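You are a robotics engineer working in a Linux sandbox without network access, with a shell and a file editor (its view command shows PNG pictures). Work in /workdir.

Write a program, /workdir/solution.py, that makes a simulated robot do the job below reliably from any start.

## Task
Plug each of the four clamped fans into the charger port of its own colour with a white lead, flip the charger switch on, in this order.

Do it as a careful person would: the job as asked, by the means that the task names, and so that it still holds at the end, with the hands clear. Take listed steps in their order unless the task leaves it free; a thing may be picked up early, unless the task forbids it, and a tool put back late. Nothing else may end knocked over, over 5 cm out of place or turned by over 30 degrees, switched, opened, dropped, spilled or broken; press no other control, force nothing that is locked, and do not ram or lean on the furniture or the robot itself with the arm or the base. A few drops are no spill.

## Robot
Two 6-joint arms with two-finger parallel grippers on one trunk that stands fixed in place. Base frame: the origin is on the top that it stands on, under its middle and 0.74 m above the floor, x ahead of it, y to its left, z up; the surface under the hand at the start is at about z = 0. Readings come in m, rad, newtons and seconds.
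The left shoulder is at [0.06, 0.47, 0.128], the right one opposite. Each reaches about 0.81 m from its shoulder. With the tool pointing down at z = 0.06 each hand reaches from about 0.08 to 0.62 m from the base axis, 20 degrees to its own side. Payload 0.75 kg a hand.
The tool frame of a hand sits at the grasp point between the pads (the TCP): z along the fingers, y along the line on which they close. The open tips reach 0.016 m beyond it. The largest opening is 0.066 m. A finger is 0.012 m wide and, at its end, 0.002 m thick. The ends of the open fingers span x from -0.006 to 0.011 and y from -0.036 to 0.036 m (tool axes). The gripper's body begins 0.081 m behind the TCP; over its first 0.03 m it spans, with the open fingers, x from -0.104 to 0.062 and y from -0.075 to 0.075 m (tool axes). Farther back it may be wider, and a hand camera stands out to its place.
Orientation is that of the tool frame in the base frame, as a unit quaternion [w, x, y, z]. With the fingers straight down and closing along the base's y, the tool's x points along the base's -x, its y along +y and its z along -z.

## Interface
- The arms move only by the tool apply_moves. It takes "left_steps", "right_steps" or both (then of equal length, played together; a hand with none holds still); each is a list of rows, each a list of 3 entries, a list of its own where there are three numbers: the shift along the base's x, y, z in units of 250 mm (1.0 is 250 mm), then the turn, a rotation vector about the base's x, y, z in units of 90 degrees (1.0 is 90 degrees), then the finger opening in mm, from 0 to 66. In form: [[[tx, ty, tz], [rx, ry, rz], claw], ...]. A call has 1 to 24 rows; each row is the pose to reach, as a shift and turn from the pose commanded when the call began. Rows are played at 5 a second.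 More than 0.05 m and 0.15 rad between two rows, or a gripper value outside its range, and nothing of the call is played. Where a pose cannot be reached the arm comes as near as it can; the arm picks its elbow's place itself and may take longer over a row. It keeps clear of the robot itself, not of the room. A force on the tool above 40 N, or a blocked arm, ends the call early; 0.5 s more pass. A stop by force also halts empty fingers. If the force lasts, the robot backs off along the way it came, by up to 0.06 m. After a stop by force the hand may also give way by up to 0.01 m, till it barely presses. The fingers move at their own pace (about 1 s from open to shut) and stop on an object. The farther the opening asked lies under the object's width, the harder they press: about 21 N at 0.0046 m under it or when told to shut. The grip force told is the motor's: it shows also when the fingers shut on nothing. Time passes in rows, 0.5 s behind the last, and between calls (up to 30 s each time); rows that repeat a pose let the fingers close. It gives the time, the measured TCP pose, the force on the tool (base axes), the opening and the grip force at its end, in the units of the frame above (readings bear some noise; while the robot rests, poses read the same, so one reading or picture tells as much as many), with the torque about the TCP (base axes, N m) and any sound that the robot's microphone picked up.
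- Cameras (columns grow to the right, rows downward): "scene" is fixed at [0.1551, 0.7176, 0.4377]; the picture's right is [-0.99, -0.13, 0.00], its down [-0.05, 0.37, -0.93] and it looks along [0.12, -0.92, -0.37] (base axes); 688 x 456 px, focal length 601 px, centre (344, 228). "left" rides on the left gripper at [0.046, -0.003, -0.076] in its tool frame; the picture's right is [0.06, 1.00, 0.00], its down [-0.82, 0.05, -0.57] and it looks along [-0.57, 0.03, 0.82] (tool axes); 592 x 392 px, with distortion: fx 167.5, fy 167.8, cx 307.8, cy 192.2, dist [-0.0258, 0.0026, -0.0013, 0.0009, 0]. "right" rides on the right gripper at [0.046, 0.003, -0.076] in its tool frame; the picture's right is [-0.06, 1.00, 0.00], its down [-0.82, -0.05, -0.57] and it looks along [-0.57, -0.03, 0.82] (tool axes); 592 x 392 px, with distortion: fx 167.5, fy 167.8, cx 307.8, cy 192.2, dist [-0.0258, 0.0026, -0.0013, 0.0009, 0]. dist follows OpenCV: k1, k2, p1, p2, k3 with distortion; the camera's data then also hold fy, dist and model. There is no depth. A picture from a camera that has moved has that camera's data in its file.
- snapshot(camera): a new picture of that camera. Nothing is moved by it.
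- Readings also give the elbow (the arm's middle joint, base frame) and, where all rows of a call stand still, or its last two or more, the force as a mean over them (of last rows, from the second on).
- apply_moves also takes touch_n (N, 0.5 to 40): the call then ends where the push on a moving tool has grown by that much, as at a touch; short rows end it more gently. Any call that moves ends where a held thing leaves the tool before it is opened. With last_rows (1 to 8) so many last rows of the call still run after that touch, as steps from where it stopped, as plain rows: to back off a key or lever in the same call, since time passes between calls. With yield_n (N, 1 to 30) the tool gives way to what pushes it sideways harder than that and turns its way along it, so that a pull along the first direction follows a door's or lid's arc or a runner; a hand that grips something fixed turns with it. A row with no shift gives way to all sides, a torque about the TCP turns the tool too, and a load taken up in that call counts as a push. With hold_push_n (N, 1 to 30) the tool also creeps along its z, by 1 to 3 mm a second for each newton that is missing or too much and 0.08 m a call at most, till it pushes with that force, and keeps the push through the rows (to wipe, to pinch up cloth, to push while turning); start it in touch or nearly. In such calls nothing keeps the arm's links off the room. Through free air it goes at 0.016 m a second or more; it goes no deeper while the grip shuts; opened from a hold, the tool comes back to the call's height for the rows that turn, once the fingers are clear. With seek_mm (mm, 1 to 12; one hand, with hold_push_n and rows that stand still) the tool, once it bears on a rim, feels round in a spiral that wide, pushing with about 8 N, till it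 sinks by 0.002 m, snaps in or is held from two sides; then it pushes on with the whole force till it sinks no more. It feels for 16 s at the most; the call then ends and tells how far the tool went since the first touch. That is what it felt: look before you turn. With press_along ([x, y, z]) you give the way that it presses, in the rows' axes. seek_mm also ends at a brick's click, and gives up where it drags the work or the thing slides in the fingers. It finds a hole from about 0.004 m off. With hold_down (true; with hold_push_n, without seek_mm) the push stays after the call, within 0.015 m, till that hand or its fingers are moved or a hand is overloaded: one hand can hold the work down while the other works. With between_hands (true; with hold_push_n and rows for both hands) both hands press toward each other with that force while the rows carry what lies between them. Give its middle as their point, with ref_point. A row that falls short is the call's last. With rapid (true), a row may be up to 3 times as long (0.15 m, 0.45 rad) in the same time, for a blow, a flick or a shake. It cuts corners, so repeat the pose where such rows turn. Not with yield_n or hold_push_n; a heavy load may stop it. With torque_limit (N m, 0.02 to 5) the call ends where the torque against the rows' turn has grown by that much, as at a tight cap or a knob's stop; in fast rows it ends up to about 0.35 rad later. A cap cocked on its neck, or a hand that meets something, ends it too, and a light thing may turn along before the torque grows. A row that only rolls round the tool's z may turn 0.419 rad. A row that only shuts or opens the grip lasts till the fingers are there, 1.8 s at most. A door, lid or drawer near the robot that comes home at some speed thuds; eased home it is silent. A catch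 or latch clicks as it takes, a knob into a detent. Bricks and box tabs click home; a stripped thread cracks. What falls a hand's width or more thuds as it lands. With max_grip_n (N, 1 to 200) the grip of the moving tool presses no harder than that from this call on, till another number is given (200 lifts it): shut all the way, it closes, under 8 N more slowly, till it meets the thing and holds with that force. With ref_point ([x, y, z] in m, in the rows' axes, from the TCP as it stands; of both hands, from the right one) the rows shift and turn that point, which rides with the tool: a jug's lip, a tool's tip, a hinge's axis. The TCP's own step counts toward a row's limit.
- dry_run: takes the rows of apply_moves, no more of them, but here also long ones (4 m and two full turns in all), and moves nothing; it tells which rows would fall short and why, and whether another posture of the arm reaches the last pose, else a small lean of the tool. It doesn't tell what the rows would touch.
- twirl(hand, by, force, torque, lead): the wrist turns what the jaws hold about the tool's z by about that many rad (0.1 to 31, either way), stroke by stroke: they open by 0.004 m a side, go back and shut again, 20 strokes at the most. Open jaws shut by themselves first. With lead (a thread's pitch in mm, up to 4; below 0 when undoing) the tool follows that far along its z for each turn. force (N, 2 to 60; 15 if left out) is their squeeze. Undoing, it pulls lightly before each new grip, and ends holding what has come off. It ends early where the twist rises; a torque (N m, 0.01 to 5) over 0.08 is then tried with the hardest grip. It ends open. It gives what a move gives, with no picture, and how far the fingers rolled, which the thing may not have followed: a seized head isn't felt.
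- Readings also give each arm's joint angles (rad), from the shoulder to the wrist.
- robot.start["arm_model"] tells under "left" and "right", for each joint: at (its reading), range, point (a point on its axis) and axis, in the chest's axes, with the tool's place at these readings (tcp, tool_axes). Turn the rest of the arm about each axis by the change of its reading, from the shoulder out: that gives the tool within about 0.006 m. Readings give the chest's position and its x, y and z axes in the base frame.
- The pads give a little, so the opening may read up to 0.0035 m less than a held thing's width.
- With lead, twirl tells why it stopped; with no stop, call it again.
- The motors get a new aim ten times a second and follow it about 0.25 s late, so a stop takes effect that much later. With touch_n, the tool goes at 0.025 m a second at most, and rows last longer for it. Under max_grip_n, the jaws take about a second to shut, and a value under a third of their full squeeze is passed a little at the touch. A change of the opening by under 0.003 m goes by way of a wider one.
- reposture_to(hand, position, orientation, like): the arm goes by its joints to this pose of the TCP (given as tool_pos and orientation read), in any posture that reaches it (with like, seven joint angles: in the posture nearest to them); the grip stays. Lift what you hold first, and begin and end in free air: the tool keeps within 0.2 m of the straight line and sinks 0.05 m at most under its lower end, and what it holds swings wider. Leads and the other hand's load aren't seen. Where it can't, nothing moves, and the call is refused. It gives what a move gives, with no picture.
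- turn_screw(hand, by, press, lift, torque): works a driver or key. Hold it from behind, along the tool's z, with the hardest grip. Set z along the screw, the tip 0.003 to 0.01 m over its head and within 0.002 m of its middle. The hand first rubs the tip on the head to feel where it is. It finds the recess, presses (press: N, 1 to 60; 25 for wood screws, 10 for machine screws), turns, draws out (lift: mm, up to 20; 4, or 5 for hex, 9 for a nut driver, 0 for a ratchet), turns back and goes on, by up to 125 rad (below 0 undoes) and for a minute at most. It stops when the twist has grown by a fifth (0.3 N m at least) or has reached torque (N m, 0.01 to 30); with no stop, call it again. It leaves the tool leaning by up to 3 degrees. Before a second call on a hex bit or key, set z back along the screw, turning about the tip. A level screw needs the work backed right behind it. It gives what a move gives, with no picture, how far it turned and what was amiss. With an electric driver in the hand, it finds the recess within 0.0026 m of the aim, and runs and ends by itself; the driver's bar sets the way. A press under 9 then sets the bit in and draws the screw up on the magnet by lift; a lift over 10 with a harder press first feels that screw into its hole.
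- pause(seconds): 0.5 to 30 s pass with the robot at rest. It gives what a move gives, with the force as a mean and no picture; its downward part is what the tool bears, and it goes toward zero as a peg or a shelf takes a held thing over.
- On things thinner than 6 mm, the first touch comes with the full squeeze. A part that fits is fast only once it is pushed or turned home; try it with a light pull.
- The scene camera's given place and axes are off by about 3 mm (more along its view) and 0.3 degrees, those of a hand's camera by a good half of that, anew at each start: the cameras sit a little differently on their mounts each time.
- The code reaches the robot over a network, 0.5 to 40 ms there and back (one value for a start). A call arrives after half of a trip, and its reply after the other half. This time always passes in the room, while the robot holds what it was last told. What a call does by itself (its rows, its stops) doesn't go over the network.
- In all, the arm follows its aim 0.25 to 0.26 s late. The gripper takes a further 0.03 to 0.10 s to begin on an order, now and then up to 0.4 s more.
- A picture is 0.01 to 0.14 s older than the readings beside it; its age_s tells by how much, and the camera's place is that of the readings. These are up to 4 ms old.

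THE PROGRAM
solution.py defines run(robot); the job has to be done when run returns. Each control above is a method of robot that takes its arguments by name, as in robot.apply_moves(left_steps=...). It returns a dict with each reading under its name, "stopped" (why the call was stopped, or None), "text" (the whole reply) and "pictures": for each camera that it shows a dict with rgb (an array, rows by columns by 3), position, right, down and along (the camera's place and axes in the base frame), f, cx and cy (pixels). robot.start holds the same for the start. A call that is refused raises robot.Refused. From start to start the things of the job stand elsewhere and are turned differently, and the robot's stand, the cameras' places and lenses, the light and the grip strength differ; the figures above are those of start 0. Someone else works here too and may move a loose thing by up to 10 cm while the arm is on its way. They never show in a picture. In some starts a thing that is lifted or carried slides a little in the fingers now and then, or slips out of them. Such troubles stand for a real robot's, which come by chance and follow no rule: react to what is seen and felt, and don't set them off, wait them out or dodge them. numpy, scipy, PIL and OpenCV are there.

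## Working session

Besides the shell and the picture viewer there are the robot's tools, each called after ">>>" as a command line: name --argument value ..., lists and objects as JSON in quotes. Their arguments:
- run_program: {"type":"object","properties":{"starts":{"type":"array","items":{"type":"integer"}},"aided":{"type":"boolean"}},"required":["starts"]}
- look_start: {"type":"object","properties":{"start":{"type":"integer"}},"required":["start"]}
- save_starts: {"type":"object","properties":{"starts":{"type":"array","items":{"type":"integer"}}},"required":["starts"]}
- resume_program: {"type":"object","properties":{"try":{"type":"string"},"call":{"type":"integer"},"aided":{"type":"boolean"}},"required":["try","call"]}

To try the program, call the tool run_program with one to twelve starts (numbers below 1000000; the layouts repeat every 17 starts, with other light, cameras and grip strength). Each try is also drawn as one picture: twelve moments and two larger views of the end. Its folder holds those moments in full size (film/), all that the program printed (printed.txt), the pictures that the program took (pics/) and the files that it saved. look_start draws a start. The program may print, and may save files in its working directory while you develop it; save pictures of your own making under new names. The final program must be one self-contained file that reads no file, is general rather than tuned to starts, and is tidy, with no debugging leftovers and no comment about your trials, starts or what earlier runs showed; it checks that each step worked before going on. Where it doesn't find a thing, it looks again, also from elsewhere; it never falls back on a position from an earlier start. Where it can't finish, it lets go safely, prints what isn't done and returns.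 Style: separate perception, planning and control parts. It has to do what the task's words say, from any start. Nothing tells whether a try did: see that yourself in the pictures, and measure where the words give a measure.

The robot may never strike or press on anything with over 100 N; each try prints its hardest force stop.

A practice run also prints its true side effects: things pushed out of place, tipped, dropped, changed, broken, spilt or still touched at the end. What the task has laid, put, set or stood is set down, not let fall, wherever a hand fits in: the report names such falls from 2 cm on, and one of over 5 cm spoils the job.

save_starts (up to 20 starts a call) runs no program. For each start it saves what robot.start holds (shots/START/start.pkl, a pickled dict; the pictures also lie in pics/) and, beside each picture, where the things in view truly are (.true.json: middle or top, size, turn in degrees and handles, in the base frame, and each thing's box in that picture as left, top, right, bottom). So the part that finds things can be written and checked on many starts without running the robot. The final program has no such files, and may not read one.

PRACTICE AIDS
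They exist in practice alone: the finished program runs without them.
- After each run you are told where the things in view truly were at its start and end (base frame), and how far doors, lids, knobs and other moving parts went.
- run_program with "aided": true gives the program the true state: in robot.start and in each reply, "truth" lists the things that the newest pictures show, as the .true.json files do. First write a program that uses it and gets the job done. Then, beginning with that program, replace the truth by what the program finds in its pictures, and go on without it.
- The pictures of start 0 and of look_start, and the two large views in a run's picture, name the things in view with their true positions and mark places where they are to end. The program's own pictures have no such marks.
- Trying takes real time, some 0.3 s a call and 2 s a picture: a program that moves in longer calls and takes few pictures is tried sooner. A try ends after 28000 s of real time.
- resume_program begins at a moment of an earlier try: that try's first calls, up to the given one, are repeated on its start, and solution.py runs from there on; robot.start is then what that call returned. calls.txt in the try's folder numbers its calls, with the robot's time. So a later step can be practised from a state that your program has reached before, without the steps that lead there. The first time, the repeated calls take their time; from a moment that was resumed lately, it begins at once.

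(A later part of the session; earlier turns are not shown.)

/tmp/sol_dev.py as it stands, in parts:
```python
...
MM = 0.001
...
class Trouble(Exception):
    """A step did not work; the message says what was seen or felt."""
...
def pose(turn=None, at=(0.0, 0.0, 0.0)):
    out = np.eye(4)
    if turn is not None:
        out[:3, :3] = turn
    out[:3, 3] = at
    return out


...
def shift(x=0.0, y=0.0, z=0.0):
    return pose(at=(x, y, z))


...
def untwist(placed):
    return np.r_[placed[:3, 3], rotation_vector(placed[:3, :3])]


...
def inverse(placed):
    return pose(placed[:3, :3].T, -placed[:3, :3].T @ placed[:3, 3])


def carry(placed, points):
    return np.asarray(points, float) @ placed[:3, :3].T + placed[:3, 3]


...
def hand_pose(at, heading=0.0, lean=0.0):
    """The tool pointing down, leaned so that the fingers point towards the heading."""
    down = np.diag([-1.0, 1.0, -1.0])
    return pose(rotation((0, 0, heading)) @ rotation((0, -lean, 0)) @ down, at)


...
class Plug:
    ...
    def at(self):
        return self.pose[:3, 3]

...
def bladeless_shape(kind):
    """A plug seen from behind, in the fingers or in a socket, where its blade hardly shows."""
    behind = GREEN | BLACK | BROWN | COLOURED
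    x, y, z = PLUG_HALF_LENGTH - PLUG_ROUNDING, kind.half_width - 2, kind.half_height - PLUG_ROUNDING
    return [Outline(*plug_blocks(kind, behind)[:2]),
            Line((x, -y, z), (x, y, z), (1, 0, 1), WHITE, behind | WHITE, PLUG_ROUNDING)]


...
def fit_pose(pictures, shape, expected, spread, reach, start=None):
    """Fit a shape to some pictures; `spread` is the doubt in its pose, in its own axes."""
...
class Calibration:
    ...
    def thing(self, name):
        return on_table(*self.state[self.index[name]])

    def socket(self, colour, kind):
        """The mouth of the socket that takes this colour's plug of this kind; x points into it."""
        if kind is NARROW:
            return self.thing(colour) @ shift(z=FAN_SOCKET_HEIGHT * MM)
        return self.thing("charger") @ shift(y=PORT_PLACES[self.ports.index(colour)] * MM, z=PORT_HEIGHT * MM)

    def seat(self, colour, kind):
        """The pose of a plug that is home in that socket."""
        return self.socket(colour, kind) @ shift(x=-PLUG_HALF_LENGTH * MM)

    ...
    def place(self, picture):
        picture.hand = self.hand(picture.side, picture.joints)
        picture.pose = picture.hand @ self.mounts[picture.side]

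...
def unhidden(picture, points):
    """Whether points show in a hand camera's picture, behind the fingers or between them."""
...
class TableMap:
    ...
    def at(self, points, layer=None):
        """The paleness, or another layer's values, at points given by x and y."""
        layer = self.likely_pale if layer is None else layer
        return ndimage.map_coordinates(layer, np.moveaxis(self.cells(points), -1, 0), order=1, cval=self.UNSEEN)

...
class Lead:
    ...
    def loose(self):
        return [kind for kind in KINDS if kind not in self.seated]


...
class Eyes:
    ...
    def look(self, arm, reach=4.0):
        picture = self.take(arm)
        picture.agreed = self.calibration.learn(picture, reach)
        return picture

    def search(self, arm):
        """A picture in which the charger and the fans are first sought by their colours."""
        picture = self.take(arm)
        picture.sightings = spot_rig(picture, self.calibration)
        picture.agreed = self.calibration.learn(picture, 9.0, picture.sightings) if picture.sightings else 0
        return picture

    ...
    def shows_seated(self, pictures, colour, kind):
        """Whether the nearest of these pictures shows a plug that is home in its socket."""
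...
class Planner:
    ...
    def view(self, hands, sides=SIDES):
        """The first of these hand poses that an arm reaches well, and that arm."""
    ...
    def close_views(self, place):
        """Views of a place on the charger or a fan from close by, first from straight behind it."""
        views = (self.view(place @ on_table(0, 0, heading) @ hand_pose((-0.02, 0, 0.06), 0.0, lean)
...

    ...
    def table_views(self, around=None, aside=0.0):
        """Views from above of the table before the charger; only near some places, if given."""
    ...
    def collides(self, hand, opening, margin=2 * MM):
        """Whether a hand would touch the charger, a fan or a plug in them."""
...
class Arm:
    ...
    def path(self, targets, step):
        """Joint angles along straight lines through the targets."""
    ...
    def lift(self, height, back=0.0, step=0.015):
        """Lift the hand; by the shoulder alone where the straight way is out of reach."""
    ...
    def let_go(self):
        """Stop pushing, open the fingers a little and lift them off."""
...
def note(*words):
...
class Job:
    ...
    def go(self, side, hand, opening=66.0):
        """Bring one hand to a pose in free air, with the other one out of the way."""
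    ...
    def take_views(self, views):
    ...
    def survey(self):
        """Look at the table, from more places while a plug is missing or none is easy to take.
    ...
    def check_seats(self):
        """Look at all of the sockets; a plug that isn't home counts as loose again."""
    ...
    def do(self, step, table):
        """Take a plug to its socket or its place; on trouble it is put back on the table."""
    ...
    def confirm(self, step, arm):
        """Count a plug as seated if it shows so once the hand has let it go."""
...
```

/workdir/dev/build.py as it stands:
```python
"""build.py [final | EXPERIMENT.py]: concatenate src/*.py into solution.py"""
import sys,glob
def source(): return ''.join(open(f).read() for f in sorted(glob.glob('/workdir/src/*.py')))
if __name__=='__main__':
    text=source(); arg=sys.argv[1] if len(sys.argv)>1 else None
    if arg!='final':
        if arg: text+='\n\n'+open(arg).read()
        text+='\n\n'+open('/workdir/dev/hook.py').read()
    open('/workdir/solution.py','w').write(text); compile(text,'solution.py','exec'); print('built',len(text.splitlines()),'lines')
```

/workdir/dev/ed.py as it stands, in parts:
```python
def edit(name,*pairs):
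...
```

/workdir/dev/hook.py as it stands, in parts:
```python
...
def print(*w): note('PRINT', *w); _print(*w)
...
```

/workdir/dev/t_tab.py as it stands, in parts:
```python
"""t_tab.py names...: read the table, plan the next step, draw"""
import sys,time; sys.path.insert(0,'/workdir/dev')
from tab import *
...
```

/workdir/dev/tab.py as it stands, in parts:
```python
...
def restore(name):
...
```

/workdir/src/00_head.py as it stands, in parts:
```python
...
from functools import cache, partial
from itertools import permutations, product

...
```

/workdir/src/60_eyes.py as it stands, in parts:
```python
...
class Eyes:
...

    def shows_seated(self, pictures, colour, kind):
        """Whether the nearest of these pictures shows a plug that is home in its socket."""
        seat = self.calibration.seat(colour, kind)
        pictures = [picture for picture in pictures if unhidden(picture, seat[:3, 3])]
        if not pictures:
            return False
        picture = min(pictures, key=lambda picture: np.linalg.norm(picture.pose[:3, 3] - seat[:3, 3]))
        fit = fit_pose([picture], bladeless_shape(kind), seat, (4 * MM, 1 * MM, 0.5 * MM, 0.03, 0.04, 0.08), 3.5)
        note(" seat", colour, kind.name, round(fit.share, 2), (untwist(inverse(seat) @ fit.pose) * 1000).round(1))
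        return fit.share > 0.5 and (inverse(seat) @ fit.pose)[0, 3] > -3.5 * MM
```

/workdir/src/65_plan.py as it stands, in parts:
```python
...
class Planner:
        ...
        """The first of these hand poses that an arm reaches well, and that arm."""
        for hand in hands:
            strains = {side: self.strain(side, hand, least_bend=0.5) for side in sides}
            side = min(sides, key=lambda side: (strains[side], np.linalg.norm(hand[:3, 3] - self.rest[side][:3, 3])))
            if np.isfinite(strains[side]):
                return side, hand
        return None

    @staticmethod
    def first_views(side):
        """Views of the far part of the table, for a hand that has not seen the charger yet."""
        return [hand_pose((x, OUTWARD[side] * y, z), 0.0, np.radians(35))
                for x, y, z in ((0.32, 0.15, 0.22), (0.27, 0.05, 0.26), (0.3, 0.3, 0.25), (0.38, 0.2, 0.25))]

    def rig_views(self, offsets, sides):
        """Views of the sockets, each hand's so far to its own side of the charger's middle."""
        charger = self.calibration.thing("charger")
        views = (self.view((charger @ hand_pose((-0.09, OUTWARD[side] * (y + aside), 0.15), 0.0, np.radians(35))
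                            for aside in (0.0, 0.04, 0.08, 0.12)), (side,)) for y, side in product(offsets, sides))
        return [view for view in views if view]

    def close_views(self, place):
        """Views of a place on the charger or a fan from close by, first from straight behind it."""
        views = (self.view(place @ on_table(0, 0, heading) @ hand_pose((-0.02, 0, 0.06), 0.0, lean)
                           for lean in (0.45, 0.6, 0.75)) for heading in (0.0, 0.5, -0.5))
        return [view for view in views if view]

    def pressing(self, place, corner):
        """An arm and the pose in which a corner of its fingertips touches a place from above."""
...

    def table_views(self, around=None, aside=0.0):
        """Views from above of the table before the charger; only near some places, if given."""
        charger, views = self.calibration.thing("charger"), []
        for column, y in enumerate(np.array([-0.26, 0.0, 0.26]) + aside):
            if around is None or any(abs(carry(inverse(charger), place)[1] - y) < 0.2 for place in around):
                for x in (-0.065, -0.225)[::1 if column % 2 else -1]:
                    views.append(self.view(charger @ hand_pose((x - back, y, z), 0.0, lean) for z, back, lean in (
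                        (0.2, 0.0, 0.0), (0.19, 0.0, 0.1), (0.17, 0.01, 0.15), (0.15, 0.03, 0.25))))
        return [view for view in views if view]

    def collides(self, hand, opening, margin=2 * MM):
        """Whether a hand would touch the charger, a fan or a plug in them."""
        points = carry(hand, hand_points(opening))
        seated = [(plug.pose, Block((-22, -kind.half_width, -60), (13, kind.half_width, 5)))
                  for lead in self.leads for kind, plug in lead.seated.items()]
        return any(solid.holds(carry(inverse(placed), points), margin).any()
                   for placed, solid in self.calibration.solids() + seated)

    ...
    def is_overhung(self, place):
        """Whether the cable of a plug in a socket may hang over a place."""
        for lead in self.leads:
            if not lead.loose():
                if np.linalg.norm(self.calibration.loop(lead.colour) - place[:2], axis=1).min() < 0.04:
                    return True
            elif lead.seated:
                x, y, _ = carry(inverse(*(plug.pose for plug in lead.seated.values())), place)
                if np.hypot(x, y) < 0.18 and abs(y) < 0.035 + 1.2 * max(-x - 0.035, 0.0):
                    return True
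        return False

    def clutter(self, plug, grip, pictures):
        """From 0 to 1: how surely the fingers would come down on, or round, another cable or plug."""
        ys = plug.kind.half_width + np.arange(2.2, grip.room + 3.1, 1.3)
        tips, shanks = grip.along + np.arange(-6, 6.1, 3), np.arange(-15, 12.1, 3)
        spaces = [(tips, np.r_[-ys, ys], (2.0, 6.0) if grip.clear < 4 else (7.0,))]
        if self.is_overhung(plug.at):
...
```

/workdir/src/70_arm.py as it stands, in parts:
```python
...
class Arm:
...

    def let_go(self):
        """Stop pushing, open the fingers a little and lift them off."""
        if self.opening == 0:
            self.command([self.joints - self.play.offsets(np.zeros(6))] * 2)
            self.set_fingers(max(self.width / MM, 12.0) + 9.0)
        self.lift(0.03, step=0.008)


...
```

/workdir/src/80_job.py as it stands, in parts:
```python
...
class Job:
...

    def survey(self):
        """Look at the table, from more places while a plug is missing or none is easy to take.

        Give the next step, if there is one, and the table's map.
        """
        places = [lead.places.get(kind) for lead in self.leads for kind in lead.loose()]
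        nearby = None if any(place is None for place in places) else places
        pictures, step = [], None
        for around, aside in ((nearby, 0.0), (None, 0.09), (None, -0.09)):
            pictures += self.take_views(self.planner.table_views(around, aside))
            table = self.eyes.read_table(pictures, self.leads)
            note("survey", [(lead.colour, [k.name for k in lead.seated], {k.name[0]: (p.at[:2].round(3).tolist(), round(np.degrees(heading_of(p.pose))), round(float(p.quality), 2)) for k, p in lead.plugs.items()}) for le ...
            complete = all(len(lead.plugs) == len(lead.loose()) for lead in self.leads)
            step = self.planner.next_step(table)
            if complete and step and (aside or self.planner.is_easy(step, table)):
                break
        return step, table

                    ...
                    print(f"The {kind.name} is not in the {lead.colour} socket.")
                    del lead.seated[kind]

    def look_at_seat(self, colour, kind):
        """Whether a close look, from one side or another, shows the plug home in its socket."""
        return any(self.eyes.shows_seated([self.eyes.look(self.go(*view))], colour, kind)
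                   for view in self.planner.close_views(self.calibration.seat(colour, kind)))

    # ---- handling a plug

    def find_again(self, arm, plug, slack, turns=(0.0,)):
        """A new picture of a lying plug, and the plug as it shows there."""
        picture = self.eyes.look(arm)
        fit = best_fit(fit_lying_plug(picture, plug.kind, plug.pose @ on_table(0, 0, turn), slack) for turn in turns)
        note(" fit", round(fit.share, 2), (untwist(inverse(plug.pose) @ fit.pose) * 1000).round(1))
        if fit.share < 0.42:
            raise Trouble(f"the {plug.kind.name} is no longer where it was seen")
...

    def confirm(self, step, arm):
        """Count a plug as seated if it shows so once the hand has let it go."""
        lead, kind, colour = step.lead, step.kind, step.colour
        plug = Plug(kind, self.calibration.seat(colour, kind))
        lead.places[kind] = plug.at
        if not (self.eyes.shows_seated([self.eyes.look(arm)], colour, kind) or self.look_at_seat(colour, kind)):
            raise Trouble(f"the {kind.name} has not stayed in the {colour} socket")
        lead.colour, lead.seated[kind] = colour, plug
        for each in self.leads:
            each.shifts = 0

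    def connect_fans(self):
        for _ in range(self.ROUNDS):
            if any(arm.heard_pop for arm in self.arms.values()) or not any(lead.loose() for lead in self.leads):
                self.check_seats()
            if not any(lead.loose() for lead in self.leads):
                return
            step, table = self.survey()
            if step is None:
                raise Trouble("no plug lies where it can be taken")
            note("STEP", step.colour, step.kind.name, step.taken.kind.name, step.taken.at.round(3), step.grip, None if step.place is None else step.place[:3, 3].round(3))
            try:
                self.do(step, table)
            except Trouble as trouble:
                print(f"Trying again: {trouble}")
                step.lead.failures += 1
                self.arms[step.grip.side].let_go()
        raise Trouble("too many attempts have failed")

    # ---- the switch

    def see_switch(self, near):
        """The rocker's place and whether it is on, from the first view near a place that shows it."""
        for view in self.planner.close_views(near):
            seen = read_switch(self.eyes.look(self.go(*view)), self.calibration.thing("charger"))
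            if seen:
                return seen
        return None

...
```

View /workdir/view/a.png

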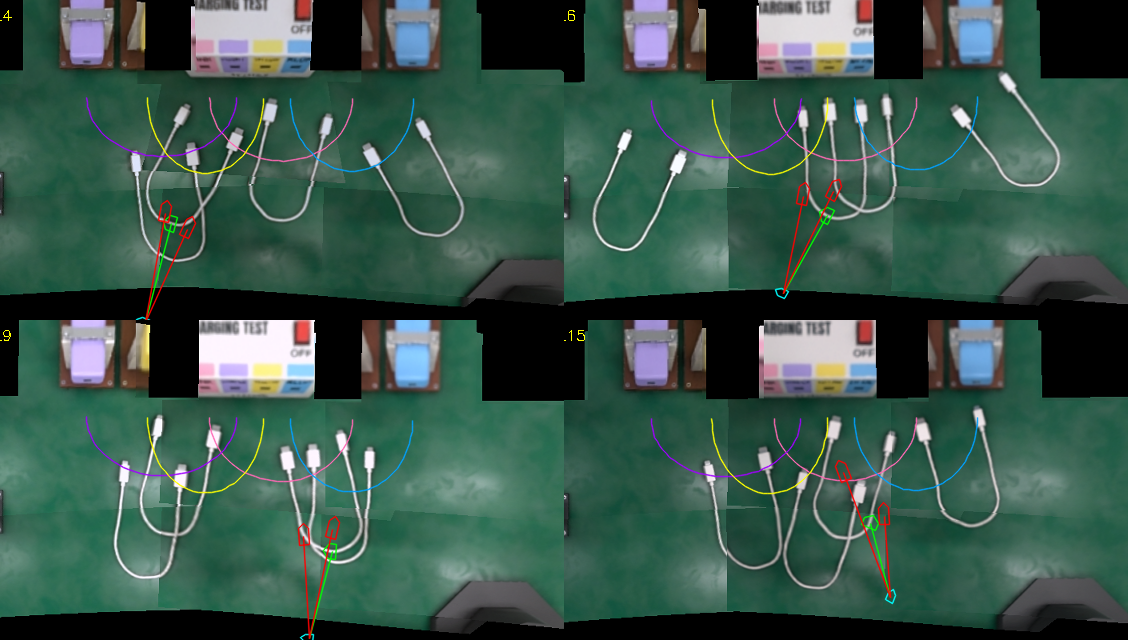

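```bash
cd /workdir; cat dev/ed.py; grep -h " seat " runs/016_*/log.txt runs/015_*/log.txt | python -c "
import sys,re,numpy as np
v=[]
for l in sys.stdin:
    m=re.search(r'plug ([\d.]+) \[\s*([-\d.]+)',l); v.append((float(m[1]),float(m[2]),'wide' in l))
v=np.array(v); 
for w in (0,1):
    a=v[(v[:,2]==w)&(v[:,0]>0.5)]; print(w,len(a),(v[:,2]==w).sum(),np.percentile(a[:,0],[1,10,50]),np.percentile(a[:,1],[0,1,5,50,95,99,100]))
"; grep -n "class Plug" -A22 src/10_shapes.py | head -60
```

```text
def edit(name,*pairs):
    p=f'/workdir/src/{name}.py'; s=open(p).read()
    for a,b in pairs:
        if isinstance(a,tuple):
            i=s.index(a[0]); j=s.index(a[1],i) if a[1] else len(s); s=s[:i]+b+s[j:]
        else:
            assert s.count(a)==1,(name,a,s.count(a)); s=s.replace(a,b)
    open(p,'w').write(s)
0 159 187 [0.8116 0.87   0.92  ] [-3.8   -3.8   -1.41  -0.3    0.1    0.242  0.4  ]
1 156 169 [0.552 0.705 0.79 ] [-3.1  -2.38 -1.05  0.    0.4   0.59  0.7 ]
123:class Plug:
124-    kind: PlugKind
125-    pose: np.ndarray
126-    quality: float = 1.0
127-
128-    @property
129-    def at(self):
130-        return self.pose[:3, 3]
131-
132-    @property
133-    def tail(self):
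134-        return carry(self.pose, (-(PLUG_HALF_LENGTH + SLEEVE_LENGTH) * MM, 0, 0))
135-
136-
137-def other_end(kind):
138-    return WIDE if kind is NARROW else NARROW
139-
140-
141-def charger_shape(port_colours):
142-    shape = [Block((0, -CHARGER_HALF_WIDTH, 0), (CHARGER_DEPTH, CHARGER_HALF_WIDTH, CHARGER_HEIGHT),
143-                   3.0, WHITE, GREEN | BROWN)]
144-    for y, name in zip(PORT_PLACES, port_colours):
145-        colour = COLOURS[name]
```

```bash
cd /workdir; cat > /tmp/e1.py <<'EOF'
import sys; sys.path.insert(0,'/workdir/dev')
from ed import edit
edit('60_eyes',
(('    def shows_seated(',None),
'''    @staticmethod
    def seated_plug(pictures, plug, slack):
        """A plug as the nearest picture shows it; None unless it stands out of its socket by less than `slack`."""
        pictures = [picture for picture in pictures if unhidden(picture, plug.at)]
        if not pictures:
            return None
        picture = min(pictures, key=lambda picture: np.linalg.norm(picture.pose[:3, 3] - plug.at))
        spread = (4 * MM, 1 * MM, 0.5 * MM, 0.03, 0.04, 0.08)
        fit = fit_pose([picture], bladeless_shape(plug.kind), plug.pose, spread, 3.5)
        out = max(-(inverse(plug.pose) @ fit.pose)[0, 3], 0.0)
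        note(" seat", plug.at.round(3), plug.kind.name, round(fit.share, 2), (untwist(inverse(plug.pose) @ fit.pose) * 1000).round(1))
        return Plug(plug.kind, plug.pose @ shift(x=-out)) if fit.share > 0.5 and out < slack else None
'''))
edit('80_job',
(('        for lead in self.leads:\n            for kind in tuple(lead.seated):','    # ---- handling a plug'),
'''        for lead in self.leads:
            for kind, plug in tuple(lead.seated.items()):
                if not self.see_seated(pictures, plug, 3.5 * MM):
                    print(f"The {kind.name} is not in the {lead.colour} socket.")
                    del lead.seated[kind]

    def see_seated(self, pictures, plug, slack):
        """A plug as it shows in its socket, in these pictures or else in closer ones; None if it isn't home."""
        closer = ([self.eyes.look(self.go(*view))] for view in self.planner.close_views(plug.pose))
        return next(filter(None, (self.eyes.seated_plug(each, plug, slack) for each in chain([pictures], closer))), None)

    def heard_pop(self):
        return any(arm.heard_pop for arm in self.arms.values())

'''),
(('    def confirm(','    # ---- the switch'),
'''    def confirm(self, step, arm):
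        """Count a plug that has snapped home as seated if it shows so once the hand has let it go."""
        lead, kind, colour = step.lead, step.kind, step.colour
        expected = Plug(kind, self.calibration.seat(colour, kind))
        lead.places[kind] = expected.at
        plug = self.see_seated([self.eyes.look(arm)], expected, (3.5 if self.heard_pop() else 6.0) * MM)
        if plug is None:
            raise Trouble(f"the {kind.name} has not stayed in the {colour} socket")
        lead.colour, lead.seated[kind] = colour, plug
        for each in self.leads:
            each.shifts = 0

    def connect_fans(self):
        lost = 0
        for _ in range(self.ROUNDS):
            if self.heard_pop() or lost or not any(lead.loose() for lead in self.leads):
                self.check_seats()
            if not any(lead.loose() for lead in self.leads):
                return
            step, table = self.survey(0.04 * lost)
            lost = 0 if step else lost + 1
            if lost > 2:
                raise Trouble("no plug lies where it can be taken")
            if step and not self.heard_pop():
                self.attempt(step, table)
        raise Trouble("too many attempts have failed")

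    def attempt(self, step, table):
        """Do a step; if it fails, the hand goes straight up so that no cable stays on the fingers."""
        note("STEP", step.colour, step.kind.name, step.taken.kind.name, step.taken.at.round(3), step.grip, None if step.place is None else step.place[:3, 3].round(3), {k.name[0]: e[:2, 3].round(3) for k, e in step.ends.items()})
        try:
            self.do(step, table)
        except Trouble as trouble:
            print(f"Trying again: {trouble}")
            step.lead.failures += 1
            self.arms[step.grip.side].let_go(0.08)

'''),
('    def survey(self):','    def survey(self, aside):'),
('''        for around, aside in ((nearby, 0.0), (None, 0.09), (None, -0.09)):
            pictures += self.take_views(self.planner.table_views(around, aside))''',
'''        for around, offset in ((nearby, 0.0), (None, 0.09), (None, -0.09)):
            pictures += self.take_views(self.planner.table_views(around, aside + offset, 0.04 * bool(offset)))'''),
('(aside or self.planner.is_easy','(offset or self.planner.is_easy'),
)
edit('70_arm',('''    def let_go(self):''','''    def let_go(self, height=0.03):'''),('self.lift(0.03, step=0.008)','self.lift(height, step=0.008)'))
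edit('00_head',('import permutations, product','import chain, permutations, product'))
edit('65_plan',
(('    def table_views(','    def collides('),
'''    def table_views(self, around, aside, wider):
        """Views from above of the table before the charger; only near some places, unless these are None."""
        charger, views = self.calibration.thing("charger"), []
        postures = ((0.2, 0.0, 0.0), (0.19, 0.0, 0.1), (0.17, 0.01, 0.15), (0.15, 0.03, 0.25))
        for column, y in enumerate(np.array([-0.26, 0.0, 0.26]) + aside):
            if around is None or any(abs(carry(inverse(charger), place)[1] - y) < 0.2 for place in around):
                for xs in ((-0.065,), (-0.225 - wider, -0.225))[::1 if column % 2 else -1]:
                    hands = (charger @ hand_pose((x - back, y, z), 0.0, lean) for x in xs for z, back, lean in postures)
                    views.append(self.view(hand for hand in hands if not self.collides(hand, 66.0, 0.03)))
        return [view for view in views if view]

'''))
EOF
python /tmp/e1.py; grep -n "TRUNK_SOLIDS" -A4 src/*.py | head -30; grep -n "table_views\|shows_seated\|look_at_seat" src/*.py dev/*.py exp/*.py
```

```text
src/10_shapes.py:119:TRUNK_SOLIDS = (Block((-50, -50, -9), (45, 50, 70)), Block((-200, -30, 0), (18, 30, 600)))
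src/10_shapes.py-120-
src/10_shapes.py-121-
src/10_shapes.py-122-@dataclass(eq=False)
src/10_shapes.py-123-class Plug:
--
src/30_map.py:90:                *product([np.eye(4)], TRUNK_SOLIDS)]
src/30_map.py-91-
src/30_map.py-92-    def _foot(self, side, errors):
src/30_map.py-93-        shoulder = shift(*self.kinematics[side].points[1])
src/30_map.py-94-        return shoulder @ twist(errors[self.FOOT]) @ inverse(shoulder)
src/65_plan.py:110:    def table_views(self, around, aside, wider):
src/80_job.py:85:            pictures += self.take_views(self.planner.table_views(around, aside + offset, 0.04 * bool(offset)))
dev/t_plan.py:6:    print(s,[(v[0][0],v[1][:3,3].round(2).tolist()) for v in PL.table_views()])
exp/resume.py:14:            if job.eyes.shows_seated(pictures, colour, kind):
```

```bash
cd /workdir; export OMP_NUM_THREADS=1 OPENBLAS_NUM_THREADS=1; cat > /tmp/e2.py <<'EOF'
import sys; sys.path.insert(0,'/workdir/dev')
from ed import edit
edit('80_job',('''        except (Trouble, robot.Refused) as trouble:
''','''        except Exception as trouble:
            note(__import__("traceback").format_exc())
'''))
EOF
python /tmp/e2.py; cat > /tmp/t_v.py <<'EOF'
import sys,time; sys.path.insert(0,'/workdir/dev')
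from tab import *
for name in ('L0','L7','L13','L4'):
    eyes,pics,leads,planner=restore(name)
    for aside,w in ((0,0),(0.09,0.04),(-0.09,0.04),(0.17,0.04)):
        print(name,aside,[(v[0][0],v[1][:3,3].round(2).tolist()) for v in planner.table_views(None,aside,w)])
EOF
python /tmp/t_v.py; python dev/build.py; cp -r src bak/src_017
```

```text
L0 0 [('r', [0.24, -0.34, 0.2]), ('r', [0.4, -0.34, 0.2]), ('r', [0.39, -0.08, 0.2]), ('r', [0.23, -0.08, 0.2]), ('l', [0.23, 0.18, 0.2]), ('l', [0.39, 0.18, 0.2])]
L0 0.09 [('r', [0.2, -0.25, 0.2]), ('r', [0.4, -0.25, 0.2]), ('l', [0.38, 0.01, 0.17]), ('l', [0.19, 0.01, 0.2]), ('l', [0.19, 0.27, 0.2]), ('l', [0.39, 0.27, 0.2])]
L0 -0.09 [('r', [0.2, -0.43, 0.2]), ('r', [0.4, -0.43, 0.2]), ('r', [0.39, -0.17, 0.2]), ('r', [0.19, -0.17, 0.2]), ('l', [0.19, 0.09, 0.2]), ('l', [0.39, 0.09, 0.2])]
L0 0.17 [('r', [0.19, -0.17, 0.2]), ('r', [0.39, -0.17, 0.2]), ('l', [0.39, 0.09, 0.2]), ('l', [0.19, 0.09, 0.2]), ('l', [0.19, 0.35, 0.2]), ('l', [0.39, 0.35, 0.2])]
L7 0 [('r', [0.17, -0.29, 0.2]), ('r', [0.33, -0.29, 0.2]), ('r', [0.33, -0.03, 0.2]), ('r', [0.17, -0.03, 0.2]), ('l', [0.17, 0.23, 0.2]), ('l', [0.33, 0.23, 0.2])]
L7 0.09 [('r', [0.13, -0.2, 0.2]), ('r', [0.33, -0.2, 0.2]), ('l', [0.33, 0.06, 0.2]), ('l', [0.13, 0.06, 0.2]), ('l', [0.13, 0.32, 0.2]), ('l', [0.33, 0.32, 0.2])]
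L7 -0.09 [('r', [0.13, -0.38, 0.2]), ('r', [0.33, -0.38, 0.2]), ('r', [0.33, -0.12, 0.2]), ('r', [0.13, -0.12, 0.2]), ('l', [0.13, 0.14, 0.2]), ('l', [0.33, 0.14, 0.2])]
L7 0.17 [('r', [0.13, -0.12, 0.2]), ('r', [0.33, -0.12, 0.2]), ('l', [0.33, 0.14, 0.2]), ('l', [0.13, 0.14, 0.2]), ('l', [0.13, 0.4, 0.2]), ('l', [0.33, 0.4, 0.2])]
L13 0 [('r', [0.23, -0.44, 0.2]), ('r', [0.39, -0.44, 0.2]), ('r', [0.39, -0.18, 0.2]), ('r', [0.23, -0.18, 0.2]), ('l', [0.22, 0.08, 0.2]), ('l', [0.38, 0.08, 0.2])]
L13 0.09 [('r', [0.19, -0.35, 0.2]), ('r', [0.39, -0.35, 0.2]), ('r', [0.39, -0.09, 0.2]), ('r', [0.19, -0.09, 0.2]), ('l', [0.18, 0.17, 0.2]), ('l', [0.38, 0.17, 0.2])]
L13 -0.09 [('r', [0.19, -0.53, 0.2]), ('r', [0.39, -0.53, 0.2]), ('r', [0.39, -0.27, 0.2]), ('r', [0.19, -0.27, 0.2]), ('r', [0.19, -0.01, 0.2]), ('r', [0.38, -0.01, 0.17])]
L13 0.17 [('r', [0.19, -0.27, 0.2]), ('r', [0.39, -0.27, 0.2]), ('r', [0.38, -0.01, 0.17]), ('r', [0.19, -0.01, 0.2]), ('l', [0.18, 0.25, 0.2]), ('l', [0.38, 0.25, 0.2])]
L4 0 [('r', [0.22, -0.29, 0.2]), ('r', [0.38, -0.29, 0.2]), ('r', [0.38, -0.03, 0.19]), ('r', [0.22, -0.03, 0.2]), ('l', [0.22, 0.23, 0.2]), ('l', [0.38, 0.23, 0.2])]
L4 0.09 [('r', [0.18, -0.2, 0.2]), ('r', [0.38, -0.2, 0.2]), ('l', [0.38, 0.06, 0.2]), ('l', [0.18, 0.06, 0.2]), ('l', [0.18, 0.32, 0.2]), ('l', [0.38, 0.32, 0.2])]
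L4 -0.09 [('r', [0.18, -0.38, 0.2]), ('r', [0.38, -0.38, 0.2]), ('r', [0.38, -0.12, 0.2]), ('r', [0.18, -0.12, 0.2]), ('l', [0.18, 0.14, 0.2]), ('l', [0.38, 0.14, 0.2])]
L4 0.17 [('r', [0.18, -0.12, 0.2]), ('r', [0.38, -0.12, 0.2]), ('l', [0.38, 0.14, 0.2]), ('l', [0.18, 0.14, 0.2]), ('l', [0.18, 0.4, 0.2]), ('l', [0.38, 0.4, 0.2])]
built 2274 lines
```

>>> run_program --starts '[35,53,38,40,43,27,29,49]'

```text
start 35: the program ran to its end; ended at 655 s after 413 calls; force stops 0; side effects: none; picture: runs/017_start35/film.png
truly, at the start (base frame, m): charging lead middle [0.249, 0.049, 0.003]; wide plug middle [0.311, -0.04, 0.006], turned -121.0 degrees; narrow plug middle [0.357, 0.038, 0.005], turned -121.0 degrees; charging lead middle [0.268, -0.061, 0.002]; wide plug middle [0.361, -0.118, 0.005], turned -99.0 degrees; narrow plug middle [0.371, -0.029, 0.005], turned -97.0 degrees; charging lead middle [0.292, -0.167, 0.002]; wide plug middle [0.4, -0.178, 0.005], turned -120.0 degrees; narrow plug middle [0.353, -0.255, 0.005], turned -121.0 degrees; charging lead middle [0.239, -0.368, 0.002]; wide plug middle [0.325, -0.301, 0.005], turned -77.0 degrees; narrow plug middle [0.344, -0.389, 0.005], turned -77.0 degrees; charger switch middle [0.503, -0.193, 0.064], turned to -0.0 degrees (shut 0.0, open 24.0); electric cross screwdriver middle [0.492, 0.393, 0.159], turned -90.0 degrees; cross screwdriver middle [0.493, 0.476, 0.101], turned -90.0 degrees; way bar (green end pushed in: it drives in; red: o middle [0.487, 0.393, 0.108], slid to 0.005 (shut -0.005, open 0.005)
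truly, at the end (base frame, m): charging lead middle [0.357, 0.01, 0.025]; wide plug middle [0.436, -0.108, 0.033], turned -90.0 degrees; narrow plug middle [0.435, 0.125, 0.049], turned -90.0 degrees; charging lead middle [0.347, -0.059, 0.022]; wide plug middle [0.436, -0.151, 0.033], turned -90.0 degrees; narrow plug middle [0.435, 0.03, 0.049], turned -90.0 degrees; charging lead middle [0.355, -0.181, 0.02]; wide plug middle [0.435, -0.067, 0.033], turned -88.0 degrees; narrow plug middle [0.435, -0.29, 0.049], turned -90.0 degrees; charging lead middle [0.348, -0.289, 0.022]; wide plug middle [0.436, -0.193, 0.033], turned -90.0 degrees; narrow plug middle [0.435, -0.385, 0.049], turned -90.0 degrees; charger switch middle [0.504, -0.193, 0.064], turned to 24.0 degrees (shut 0.0, open 24.0); control board middle [0.263, 0.295, 0.032], turned -90.0 degrees; orange cell middle [0.263, 0.385, 0.014], turned -90.0 degrees; orange cell middle [0.263, 0.43, 0.014], turned -90.0 degrees
truly, parts that move: charger switch turns from 0 (shut) to 24 (open) degrees: -0 at the start, -0 to 24 on the way, 24 at the end; way bar (green end pushed in: it drives in; red: o slides from -5 (shut) to 5 (open) mm: 5 at the start, 5 to 5 on the way, 5 at the end
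Trying again: the wide plug is no longer where it was seen
All four fans are connected and the charger is on.
calls 413 real s 702 cpu 132

start 53: the program ran to its end; ended at 774 s after 474 calls; force stops 0; side effects: none; picture: runs/017_start53/film.png
truly, at the start (base frame, m): charging lead middle [0.33, 0.256, 0.002]; wide plug middle [0.397, 0.172, 0.005], turned -117.0 degrees; narrow plug middle [0.438, 0.253, 0.005], turned -117.0 degrees; charging lead middle [0.238, -0.066, 0.002]; wide plug middle [0.308, -0.148, 0.005], turned -116.0 degrees; narrow plug middle [0.346, -0.067, 0.005], turned -117.0 degrees; charging lead middle [0.296, -0.109, 0.003]; wide plug middle [0.404, -0.121, 0.005], turned -121.0 degrees; narrow plug middle [0.356, -0.197, 0.005], turned -120.0 degrees; charging lead middle [0.329, -0.398, 0.002]; wide plug middle [0.388, -0.307, 0.005], turned -57.0 degrees; narrow plug middle [0.436, -0.383, 0.005], turned -57.0 degrees; charger switch middle [0.503, -0.143, 0.064], turned to -0.0 degrees (shut 0.0, open 24.0); blue key middle [0.353, 0.35, 0.006], turned -90.0 degrees; control board middle [0.263, 0.345, 0.032], turned -90.0 degrees; corner cap middle [0.41, 0.385, 0.006], turned -90.0 degrees
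truly, at the end (base frame, m): charging lead middle [0.356, 0.059, 0.028]; wide plug middle [0.436, -0.059, 0.033], turned -90.0 degrees; narrow plug middle [0.435, 0.175, 0.049], turned -90.0 degrees; charging lead middle [0.347, -0.009, 0.02]; wide plug middle [0.436, -0.101, 0.033], turned -90.0 degrees; narrow plug middle [0.435, 0.079, 0.049], turned -89.0 degrees; charging lead middle [0.355, -0.13, 0.022]; wide plug middle [0.436, -0.017, 0.033], turned -89.0 degrees; narrow plug middle [0.435, -0.24, 0.049], turned -90.0 degrees; charging lead middle [0.348, -0.239, 0.023]; wide plug middle [0.436, -0.143, 0.033], turned -90.0 degrees; narrow plug middle [0.435, -0.335, 0.049], turned -90.0 degrees; charger switch middle [0.504, -0.143, 0.064], turned to 24.0 degrees (shut 0.0, open 24.0); control board middle [0.263, 0.345, 0.032], turned -90.0 degrees; electric cross screwdriver middle [0.492, 0.443, 0.159], turned -90.0 degrees; blue key middle [0.353, 0.35, 0.006], turned -90.0 degrees
truly, parts that move: charger switch turns from 0 (shut) to 24 (open) degrees: -0 at the start, -0 to 24 on the way, 24 at the end; way bar (green end pushed in: it drives in; red: o slides from -5 (shut) to 5 (open) mm: 5 at the start, 5 to 5 on the way, 5 at the end
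All four fans are connected and the charger is on.
calls 474 real s 850 cpu 188

start 38: the program ran to its end; ended at 708 s after 448 calls; force stops 0; side effects: none; picture: runs/017_start38/film.png
truly, at the start (base frame, m): charging lead middle [0.22, 0.088, 0.002]; wide plug middle [0.323, 0.058, 0.005], turned -83.0 degrees; narrow plug middle [0.312, 0.148, 0.005], turned -84.0 degrees; charging lead middle [0.277, 0.077, 0.003]; wide plug middle [0.346, -0.007, 0.005], turned -113.0 degrees; narrow plug middle [0.385, 0.076, 0.005], turned -119.0 degrees; charging lead middle [0.285, -0.083, 0.002]; wide plug middle [0.392, -0.062, 0.005], turned -103.0 degrees; narrow plug middle [0.37, -0.149, 0.005], turned -103.0 degrees; charging lead middle [0.258, -0.309, 0.002]; wide plug middle [0.324, -0.222, 0.005], turned -61.0 degrees; narrow plug middle [0.366, -0.302, 0.005], turned -61.0 degrees; charger switch middle [0.503, -0.093, 0.064], turned to -0.0 degrees (shut 0.0, open 24.0); control board middle [0.263, 0.395, 0.032], turned -90.0 degrees; blue key middle [0.353, 0.4, 0.006], turned -90.0 degrees; corner cap middle [0.41, 0.435, 0.006], turned -90.0 degrees
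truly, at the end (base frame, m): charging lead middle [0.357, 0.109, 0.023]; wide plug middle [0.436, -0.009, 0.033], turned -91.0 degrees; narrow plug middle [0.435, 0.225, 0.049], turned -90.0 degrees; charging lead middle [0.348, 0.043, 0.023]; wide plug middle [0.436, -0.051, 0.033], turned -90.0 degrees; narrow plug middle [0.435, 0.13, 0.05], turned -90.0 degrees; charging lead middle [0.355, -0.08, 0.02]; wide plug middle [0.436, 0.033, 0.033], turned -89.0 degrees; narrow plug middle [0.435, -0.19, 0.049], turned -90.0 degrees; charging lead middle [0.348, -0.189, 0.023]; wide plug middle [0.436, -0.093, 0.033], turned -90.0 degrees; narrow plug middle [0.435, -0.285, 0.049], turned -90.0 degrees; charger switch middle [0.504, -0.093, 0.064], turned to 24.0 degrees (shut 0.0, open 24.0); control board middle [0.263, 0.395, 0.032], turned -90.0 degrees; orange cell middle [0.263, 0.485, 0.014], turned -90.0 degrees; blue key middle [0.353, 0.4, 0.006], turned -90.0 degrees
truly, parts that move: charger switch turns from 0 (shut) to 24 (open) degrees: -0 at the start, -0 to 24 on the way, 24 at the end; way bar (green end pushed in: it drives in; red: o slides from -5 (shut) to 5 (open) mm: 5 at the start, 5 to 5 on the way, 5 at the end
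All four fans are connected and the charger is on.
calls 448 real s 780 cpu 150

start 40: the program ran to its end; ended at 682 s after 448 calls; force stops 0; side effects: none; picture: runs/017_start40/film.png
truly, at the start (base frame, m): charging lead middle [0.242, 0.215, 0.002]; wide plug middle [0.315, 0.134, 0.005], turned -114.0 degrees; narrow plug middle [0.35, 0.217, 0.005], turned -114.0 degrees; charging lead middle [0.287, -0.115, 0.002]; wide plug middle [0.389, -0.152, 0.005], turned -86.0 degrees; narrow plug middle [0.381, -0.063, 0.005], turned -86.0 degrees; charging lead middle [0.297, -0.158, 0.003]; wide plug middle [0.392, -0.104, 0.005], turned -85.0 degrees; narrow plug middle [0.399, -0.194, 0.005], turned -85.0 degrees; charging lead middle [0.329, -0.406, 0.002]; wide plug middle [0.381, -0.311, 0.005], turned -53.0 degrees; narrow plug middle [0.434, -0.383, 0.005], turned -53.0 degrees; charger switch middle [0.503, -0.143, 0.064], turned to -0.0 degrees (shut 0.0, open 24.0); control board middle [0.263, 0.345, 0.032], turned -90.0 degrees; blue key middle [0.353, 0.35, 0.006], turned -90.0 degrees; corner cap middle [0.41, 0.385, 0.006], turned -90.0 degrees
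truly, at the end (base frame, m): charging lead middle [0.356, 0.06, 0.028]; wide plug middle [0.436, -0.059, 0.033], turned -90.0 degrees; narrow plug middle [0.435, 0.175, 0.05], turned -90.0 degrees; charging lead middle [0.347, -0.009, 0.021]; wide plug middle [0.436, -0.101, 0.033], turned -90.0 degrees; narrow plug middle [0.435, 0.08, 0.049], turned -90.0 degrees; charging lead middle [0.355, -0.129, 0.02]; wide plug middle [0.436, -0.017, 0.033], turned -90.0 degrees; narrow plug middle [0.435, -0.239, 0.049], turned -91.0 degrees; charging lead middle [0.348, -0.239, 0.023]; wide plug middle [0.436, -0.143, 0.033], turned -90.0 degrees; narrow plug middle [0.435, -0.335, 0.049], turned -90.0 degrees; charger switch middle [0.504, -0.143, 0.064], turned to 23.9 degrees (shut 0.0, open 24.0); control board middle [0.263, 0.345, 0.032], turned -90.0 degrees; blue key middle [0.353, 0.35, 0.006], turned -90.0 degrees; electric cross screwdriver middle [0.492, 0.443, 0.159], turned -90.0 degrees
truly, parts that move: charger switch turns from 0 (shut) to 24 (open) degrees: -0 at the start, -0 to 23.9 on the way, 23.9 at the end; electric cross screwdriver shaft turns from 0 (shut) to 360 (open) degrees: 0 at the start, 0 to 0 on the way, 0 at the end; way bar (green end pushed in: it drives in; red: o slides from -5 (shut) to 5 (open) mm: 5 at the start, 5 to 5 on the way, 5 at the end
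All four fans are connected and the charger is on.
calls 448 real s 728 cpu 121

start 43: the program ran to its end; ended at 956 s after 578 calls; force stops 0; side effects: none; picture: runs/017_start43/film.png
truly, at the start (base frame, m): charging lead middle [0.224, 0.079, 0.003]; wide plug middle [0.319, 0.025, 0.005], turned -95.0 degrees; narrow plug middle [0.325, 0.115, 0.005], turned -95.0 degrees; charging lead middle [0.293, 0.039, 0.002]; wide plug middle [0.381, -0.025, 0.005], turned -101.0 degrees; narrow plug middle [0.397, 0.064, 0.005], turned -101.0 degrees; charging lead middle [0.267, -0.206, 0.003]; wide plug middle [0.349, -0.139, 0.005], turned -79.0 degrees; narrow plug middle [0.377, -0.227, 0.005], turned -77.0 degrees; charging lead middle [0.253, -0.222, 0.002]; wide plug middle [0.352, -0.18, 0.005], turned -86.0 degrees; narrow plug middle [0.35, -0.269, 0.005], turned -91.0 degrees; charger switch middle [0.503, -0.143, 0.064], turned to -0.0 degrees (shut 0.0, open 24.0); control board middle [0.263, 0.345, 0.032], turned -90.0 degrees; blue key middle [0.353, 0.35, 0.006], turned -90.0 degrees
truly, at the end (base frame, m): charging lead middle [0.356, 0.057, 0.027]; wide plug middle [0.436, -0.059, 0.033], turned -90.0 degrees; narrow plug middle [0.435, 0.174, 0.049], turned -89.0 degrees; charging lead middle [0.347, -0.008, 0.02]; wide plug middle [0.436, -0.101, 0.033], turned -90.0 degrees; narrow plug middle [0.435, 0.079, 0.049], turned -89.0 degrees; charging lead middle [0.353, -0.128, 0.027]; wide plug middle [0.436, -0.017, 0.033], turned -89.0 degrees; narrow plug middle [0.435, -0.239, 0.05], turned -91.0 degrees; charging lead middle [0.349, -0.239, 0.022]; wide plug middle [0.436, -0.143, 0.033], turned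 -90.0 degrees; narrow plug middle [0.435, -0.335, 0.049], turned -90.0 degrees; charger switch middle [0.504, -0.143, 0.064], turned to 24.0 degrees (shut 0.0, open 24.0); control board middle [0.263, 0.345, 0.032], turned -90.0 degrees; orange cell middle [0.263, 0.435, 0.014], turned -90.0 degrees; orange cell middle [0.263, 0.48, 0.014], turned -90.0 degrees
truly, parts that move: charger switch turns from 0 (shut) to 24 (open) degrees: -0 at the start, -0 to 24 on the way, 24 at the end; way bar (green end pushed in: it drives in; red: o slides from -5 (shut) to 5 (open) mm: 5 at the start, 5 to 5 on the way, 5 at the end
Trying again: the fingers don't come down to the table
All four fans are connected and the charger is on.
calls 578 real s 1004 cpu 242

start 27: the program ran to its end; ended at 977 s after 578 calls; force stops 0; side effects: none; picture: runs/017_start27/film.png
truly, at the start (base frame, m): charging lead middle [0.252, 0.056, 0.003]; wide plug middle [0.35, 0.008, 0.005], turned -92.0 degrees; narrow plug middle [0.351, 0.098, 0.005], turned -92.0 degrees; charging lead middle [0.33, 0.001, 0.002]; wide plug middle [0.427, -0.047, 0.005], turned -91.0 degrees; narrow plug middle [0.429, 0.043, 0.005], turned -92.0 degrees; charging lead middle [0.31, -0.175, 0.002]; wide plug middle [0.41, -0.135, 0.005], turned -93.0 degrees; narrow plug middle [0.405, -0.225, 0.005], turned -93.0 degrees; charging lead middle [0.181, -0.187, 0.003]; wide plug middle [0.29, -0.184, 0.005], turned -113.0 degrees; narrow plug middle [0.254, -0.267, 0.005], turned -113.0 degrees; charger switch middle [0.503, -0.143, 0.064], turned to -0.0 degrees (shut 0.0, open 24.0); control board middle [0.263, 0.345, 0.032], turned -90.0 degrees; blue key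 middle [0.353, 0.35, 0.006], turned -90.0 degrees; electric cross screwdriver middle [0.492, 0.443, 0.159], turned -90.0 degrees
truly, at the end (base frame, m): charging lead middle [0.357, 0.059, 0.024]; wide plug middle [0.436, -0.059, 0.033], turned -90.0 degrees; narrow plug middle [0.435, 0.175, 0.049], turned -90.0 degrees; charging lead middle [0.347, -0.009, 0.022]; wide plug middle [0.436, -0.101, 0.033], turned -90.0 degrees; narrow plug middle [0.435, 0.08, 0.049], turned -90.0 degrees; charging lead middle [0.355, -0.13, 0.02]; wide plug middle [0.436, -0.017, 0.033], turned -89.0 degrees; narrow plug middle [0.435, -0.24, 0.049], turned -90.0 degrees; charging lead middle [0.349, -0.24, 0.023]; wide plug middle [0.436, -0.143, 0.033], turned -90.0 degrees; narrow plug middle [0.435, -0.335, 0.049], turned -90.0 degrees; charger switch middle [0.504, -0.143, 0.064], turned to 24.0 degrees (shut 0.0, open 24.0); control board middle [0.263, 0.345, 0.032], turned -90.0 degrees; orange cell middle [0.263, 0.435, 0.014], turned -90.0 degrees; orange cell middle [0.263, 0.48, 0.014], turned -90.0 degrees
truly, parts that move: charger switch turns from 0 (shut) to 24 (open) degrees: -0 at the start, -0 to 24 on the way, 24 at the end; way bar (green end pushed in: it drives in; red: o slides from -5 (shut) to 5 (open) mm: 5 at the start, 5 to 5 on the way, 5 at the end
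All four fans are connected and the charger is on.
calls 578 real s 1042 cpu 264

start 29: the program ran to its end; ended at 761 s after 486 calls; force stops 0; side effects: none; picture: runs/017_start29/film.png
truly, at the start (base frame, m): charging lead middle [0.183, 0.146, 0.003]; wide plug middle [0.279, 0.094, 0.006], turned -94.0 degrees; narrow plug middle [0.284, 0.184, 0.005], turned -94.0 degrees; charging lead middle [0.286, 0.091, 0.002]; wide plug middle [0.355, 0.006, 0.005], turned -116.0 degrees; narrow plug middle [0.394, 0.088, 0.005], turned -116.0 degrees; charging lead middle [0.283, -0.131, 0.003]; wide plug middle [0.369, -0.066, 0.005], turned -77.0 degrees; narrow plug middle [0.388, -0.154, 0.005], turned -77.0 degrees; charging lead middle [0.188, -0.166, 0.002]; wide plug middle [0.295, -0.149, 0.005], turned -105.0 degrees; narrow plug middle [0.271, -0.235, 0.005], turned -105.0 degrees; charger switch middle [0.503, -0.143, 0.064], turned to -0.0 degrees (shut 0.0, open 24.0); blue key middle [0.353, 0.35, 0.006], turned -90.0 degrees; control board middle [0.263, 0.345, 0.032], turned -90.0 degrees; corner cap middle [0.41, 0.385, 0.006], turned -90.0 degrees
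truly, at the end (base frame, m): charging lead middle [0.355, 0.059, 0.028]; wide plug middle [0.436, -0.058, 0.033], turned -90.0 degrees; narrow plug middle [0.435, 0.175, 0.049], turned -89.0 degrees; charging lead middle [0.347, -0.008, 0.021]; wide plug middle [0.436, -0.1, 0.033], turned -90.0 degrees; narrow plug middle [0.434, 0.08, 0.05], turned -89.0 degrees; charging lead middle [0.356, -0.129, 0.02]; wide plug middle [0.436, -0.016, 0.033], turned -90.0 degrees; narrow plug middle [0.435, -0.24, 0.049], turned -90.0 degrees; charging lead middle [0.349, -0.239, 0.023]; wide plug middle [0.436, -0.143, 0.033], turned -90.0 degrees; narrow plug middle [0.435, -0.335, 0.049], turned -90.0 degrees; charger switch middle [0.504, -0.143, 0.064], turned to 24.0 degrees (shut 0.0, open 24.0); control board middle [0.263, 0.345, 0.032], turned -90.0 degrees; blue key middle [0.353, 0.35, 0.006], turned -90.0 degrees; electric cross screwdriver middle [0.492, 0.443, 0.159], turned -90.0 degrees
truly, parts that move: charger switch turns from 0 (shut) to 24 (open) degrees: -0 at the start, -0 to 24 on the way, 24 at the end; way bar (green end pushed in: it drives in; red: o slides from -5 (shut) to 5 (open) mm: 5 at the start, 5 to 5 on the way, 5 at the end
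All four fans are connected and the charger is on.
calls 486 real s 821 cpu 156

start 49: the program ran to its end; ended at 634 s after 423 calls; force stops 0; side effects: none; picture: runs/017_start49/film.png
truly, at the start (base frame, m): charging lead middle [0.242, 0.02, 0.002]; wide plug middle [0.348, -0.005, 0.005], turned -78.0 degrees; narrow plug middle [0.328, 0.083, 0.005], turned -79.0 degrees; charging lead middle [0.21, -0.083, 0.003]; wide plug middle [0.296, -0.15, 0.005], turned -104.0 degrees; narrow plug middle [0.316, -0.062, 0.005], turned -103.0 degrees; charging lead middle [0.289, -0.132, 0.002]; wide plug middle [0.395, -0.111, 0.005], turned -103.0 degrees; narrow plug middle [0.373, -0.198, 0.005], turned -103.0 degrees; charging lead middle [0.307, -0.319, 0.002]; wide plug middle [0.392, -0.251, 0.005], turned -76.0 degrees; narrow plug middle [0.412, -0.339, 0.005], turned -76.0 degrees; charger switch middle [0.503, -0.143, 0.064], turned to -0.0 degrees (shut 0.0, open 24.0); control board middle [0.263, 0.345, 0.032], turned -90.0 degrees; blue key middle [0.353, 0.35, 0.006], turned -90.0 degrees; corner cap middle [0.41, 0.385, 0.006], turned -90.0 degrees
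truly, at the end (base frame, m): charging lead middle [0.358, 0.06, 0.021]; wide plug middle [0.436, -0.058, 0.033], turned -90.0 degrees; narrow plug middle [0.435, 0.175, 0.049], turned -90.0 degrees; charging lead middle [0.347, -0.009, 0.021]; wide plug middle [0.436, -0.101, 0.033], turned -90.0 degrees; narrow plug middle [0.435, 0.079, 0.049], turned -89.0 degrees; charging lead middle [0.354, -0.129, 0.025]; wide plug middle [0.436, -0.017, 0.033], turned -89.0 degrees; narrow plug middle [0.435, -0.24, 0.049], turned -90.0 degrees; charging lead middle [0.349, -0.24, 0.021]; wide plug middle [0.436, -0.143, 0.033], turned -90.0 degrees; narrow plug middle [0.435, -0.335, 0.049], turned -90.0 degrees; charger switch middle [0.504, -0.143, 0.064], turned to 24.0 degrees (shut 0.0, open 24.0); control board middle [0.263, 0.345, 0.032], turned -90.0 degrees; orange cell middle [0.263, 0.435, 0.014], turned -90.0 degrees; orange cell middle [0.263, 0.48, 0.014], turned -90.0 degrees
truly, parts that move: charger switch turns from 0 (shut) to 24 (open) degrees: -0 at the start, -0 to 24 on the way, 24 at the end; way bar (green end pushed in: it drives in; red: o slides from -5 (shut) to 5 (open) mm: 5 at the start, 5 to 5 on the way, 5 at the end
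All four fans are connected and the charger is on.
calls 423 real s 691 cpu 119
```

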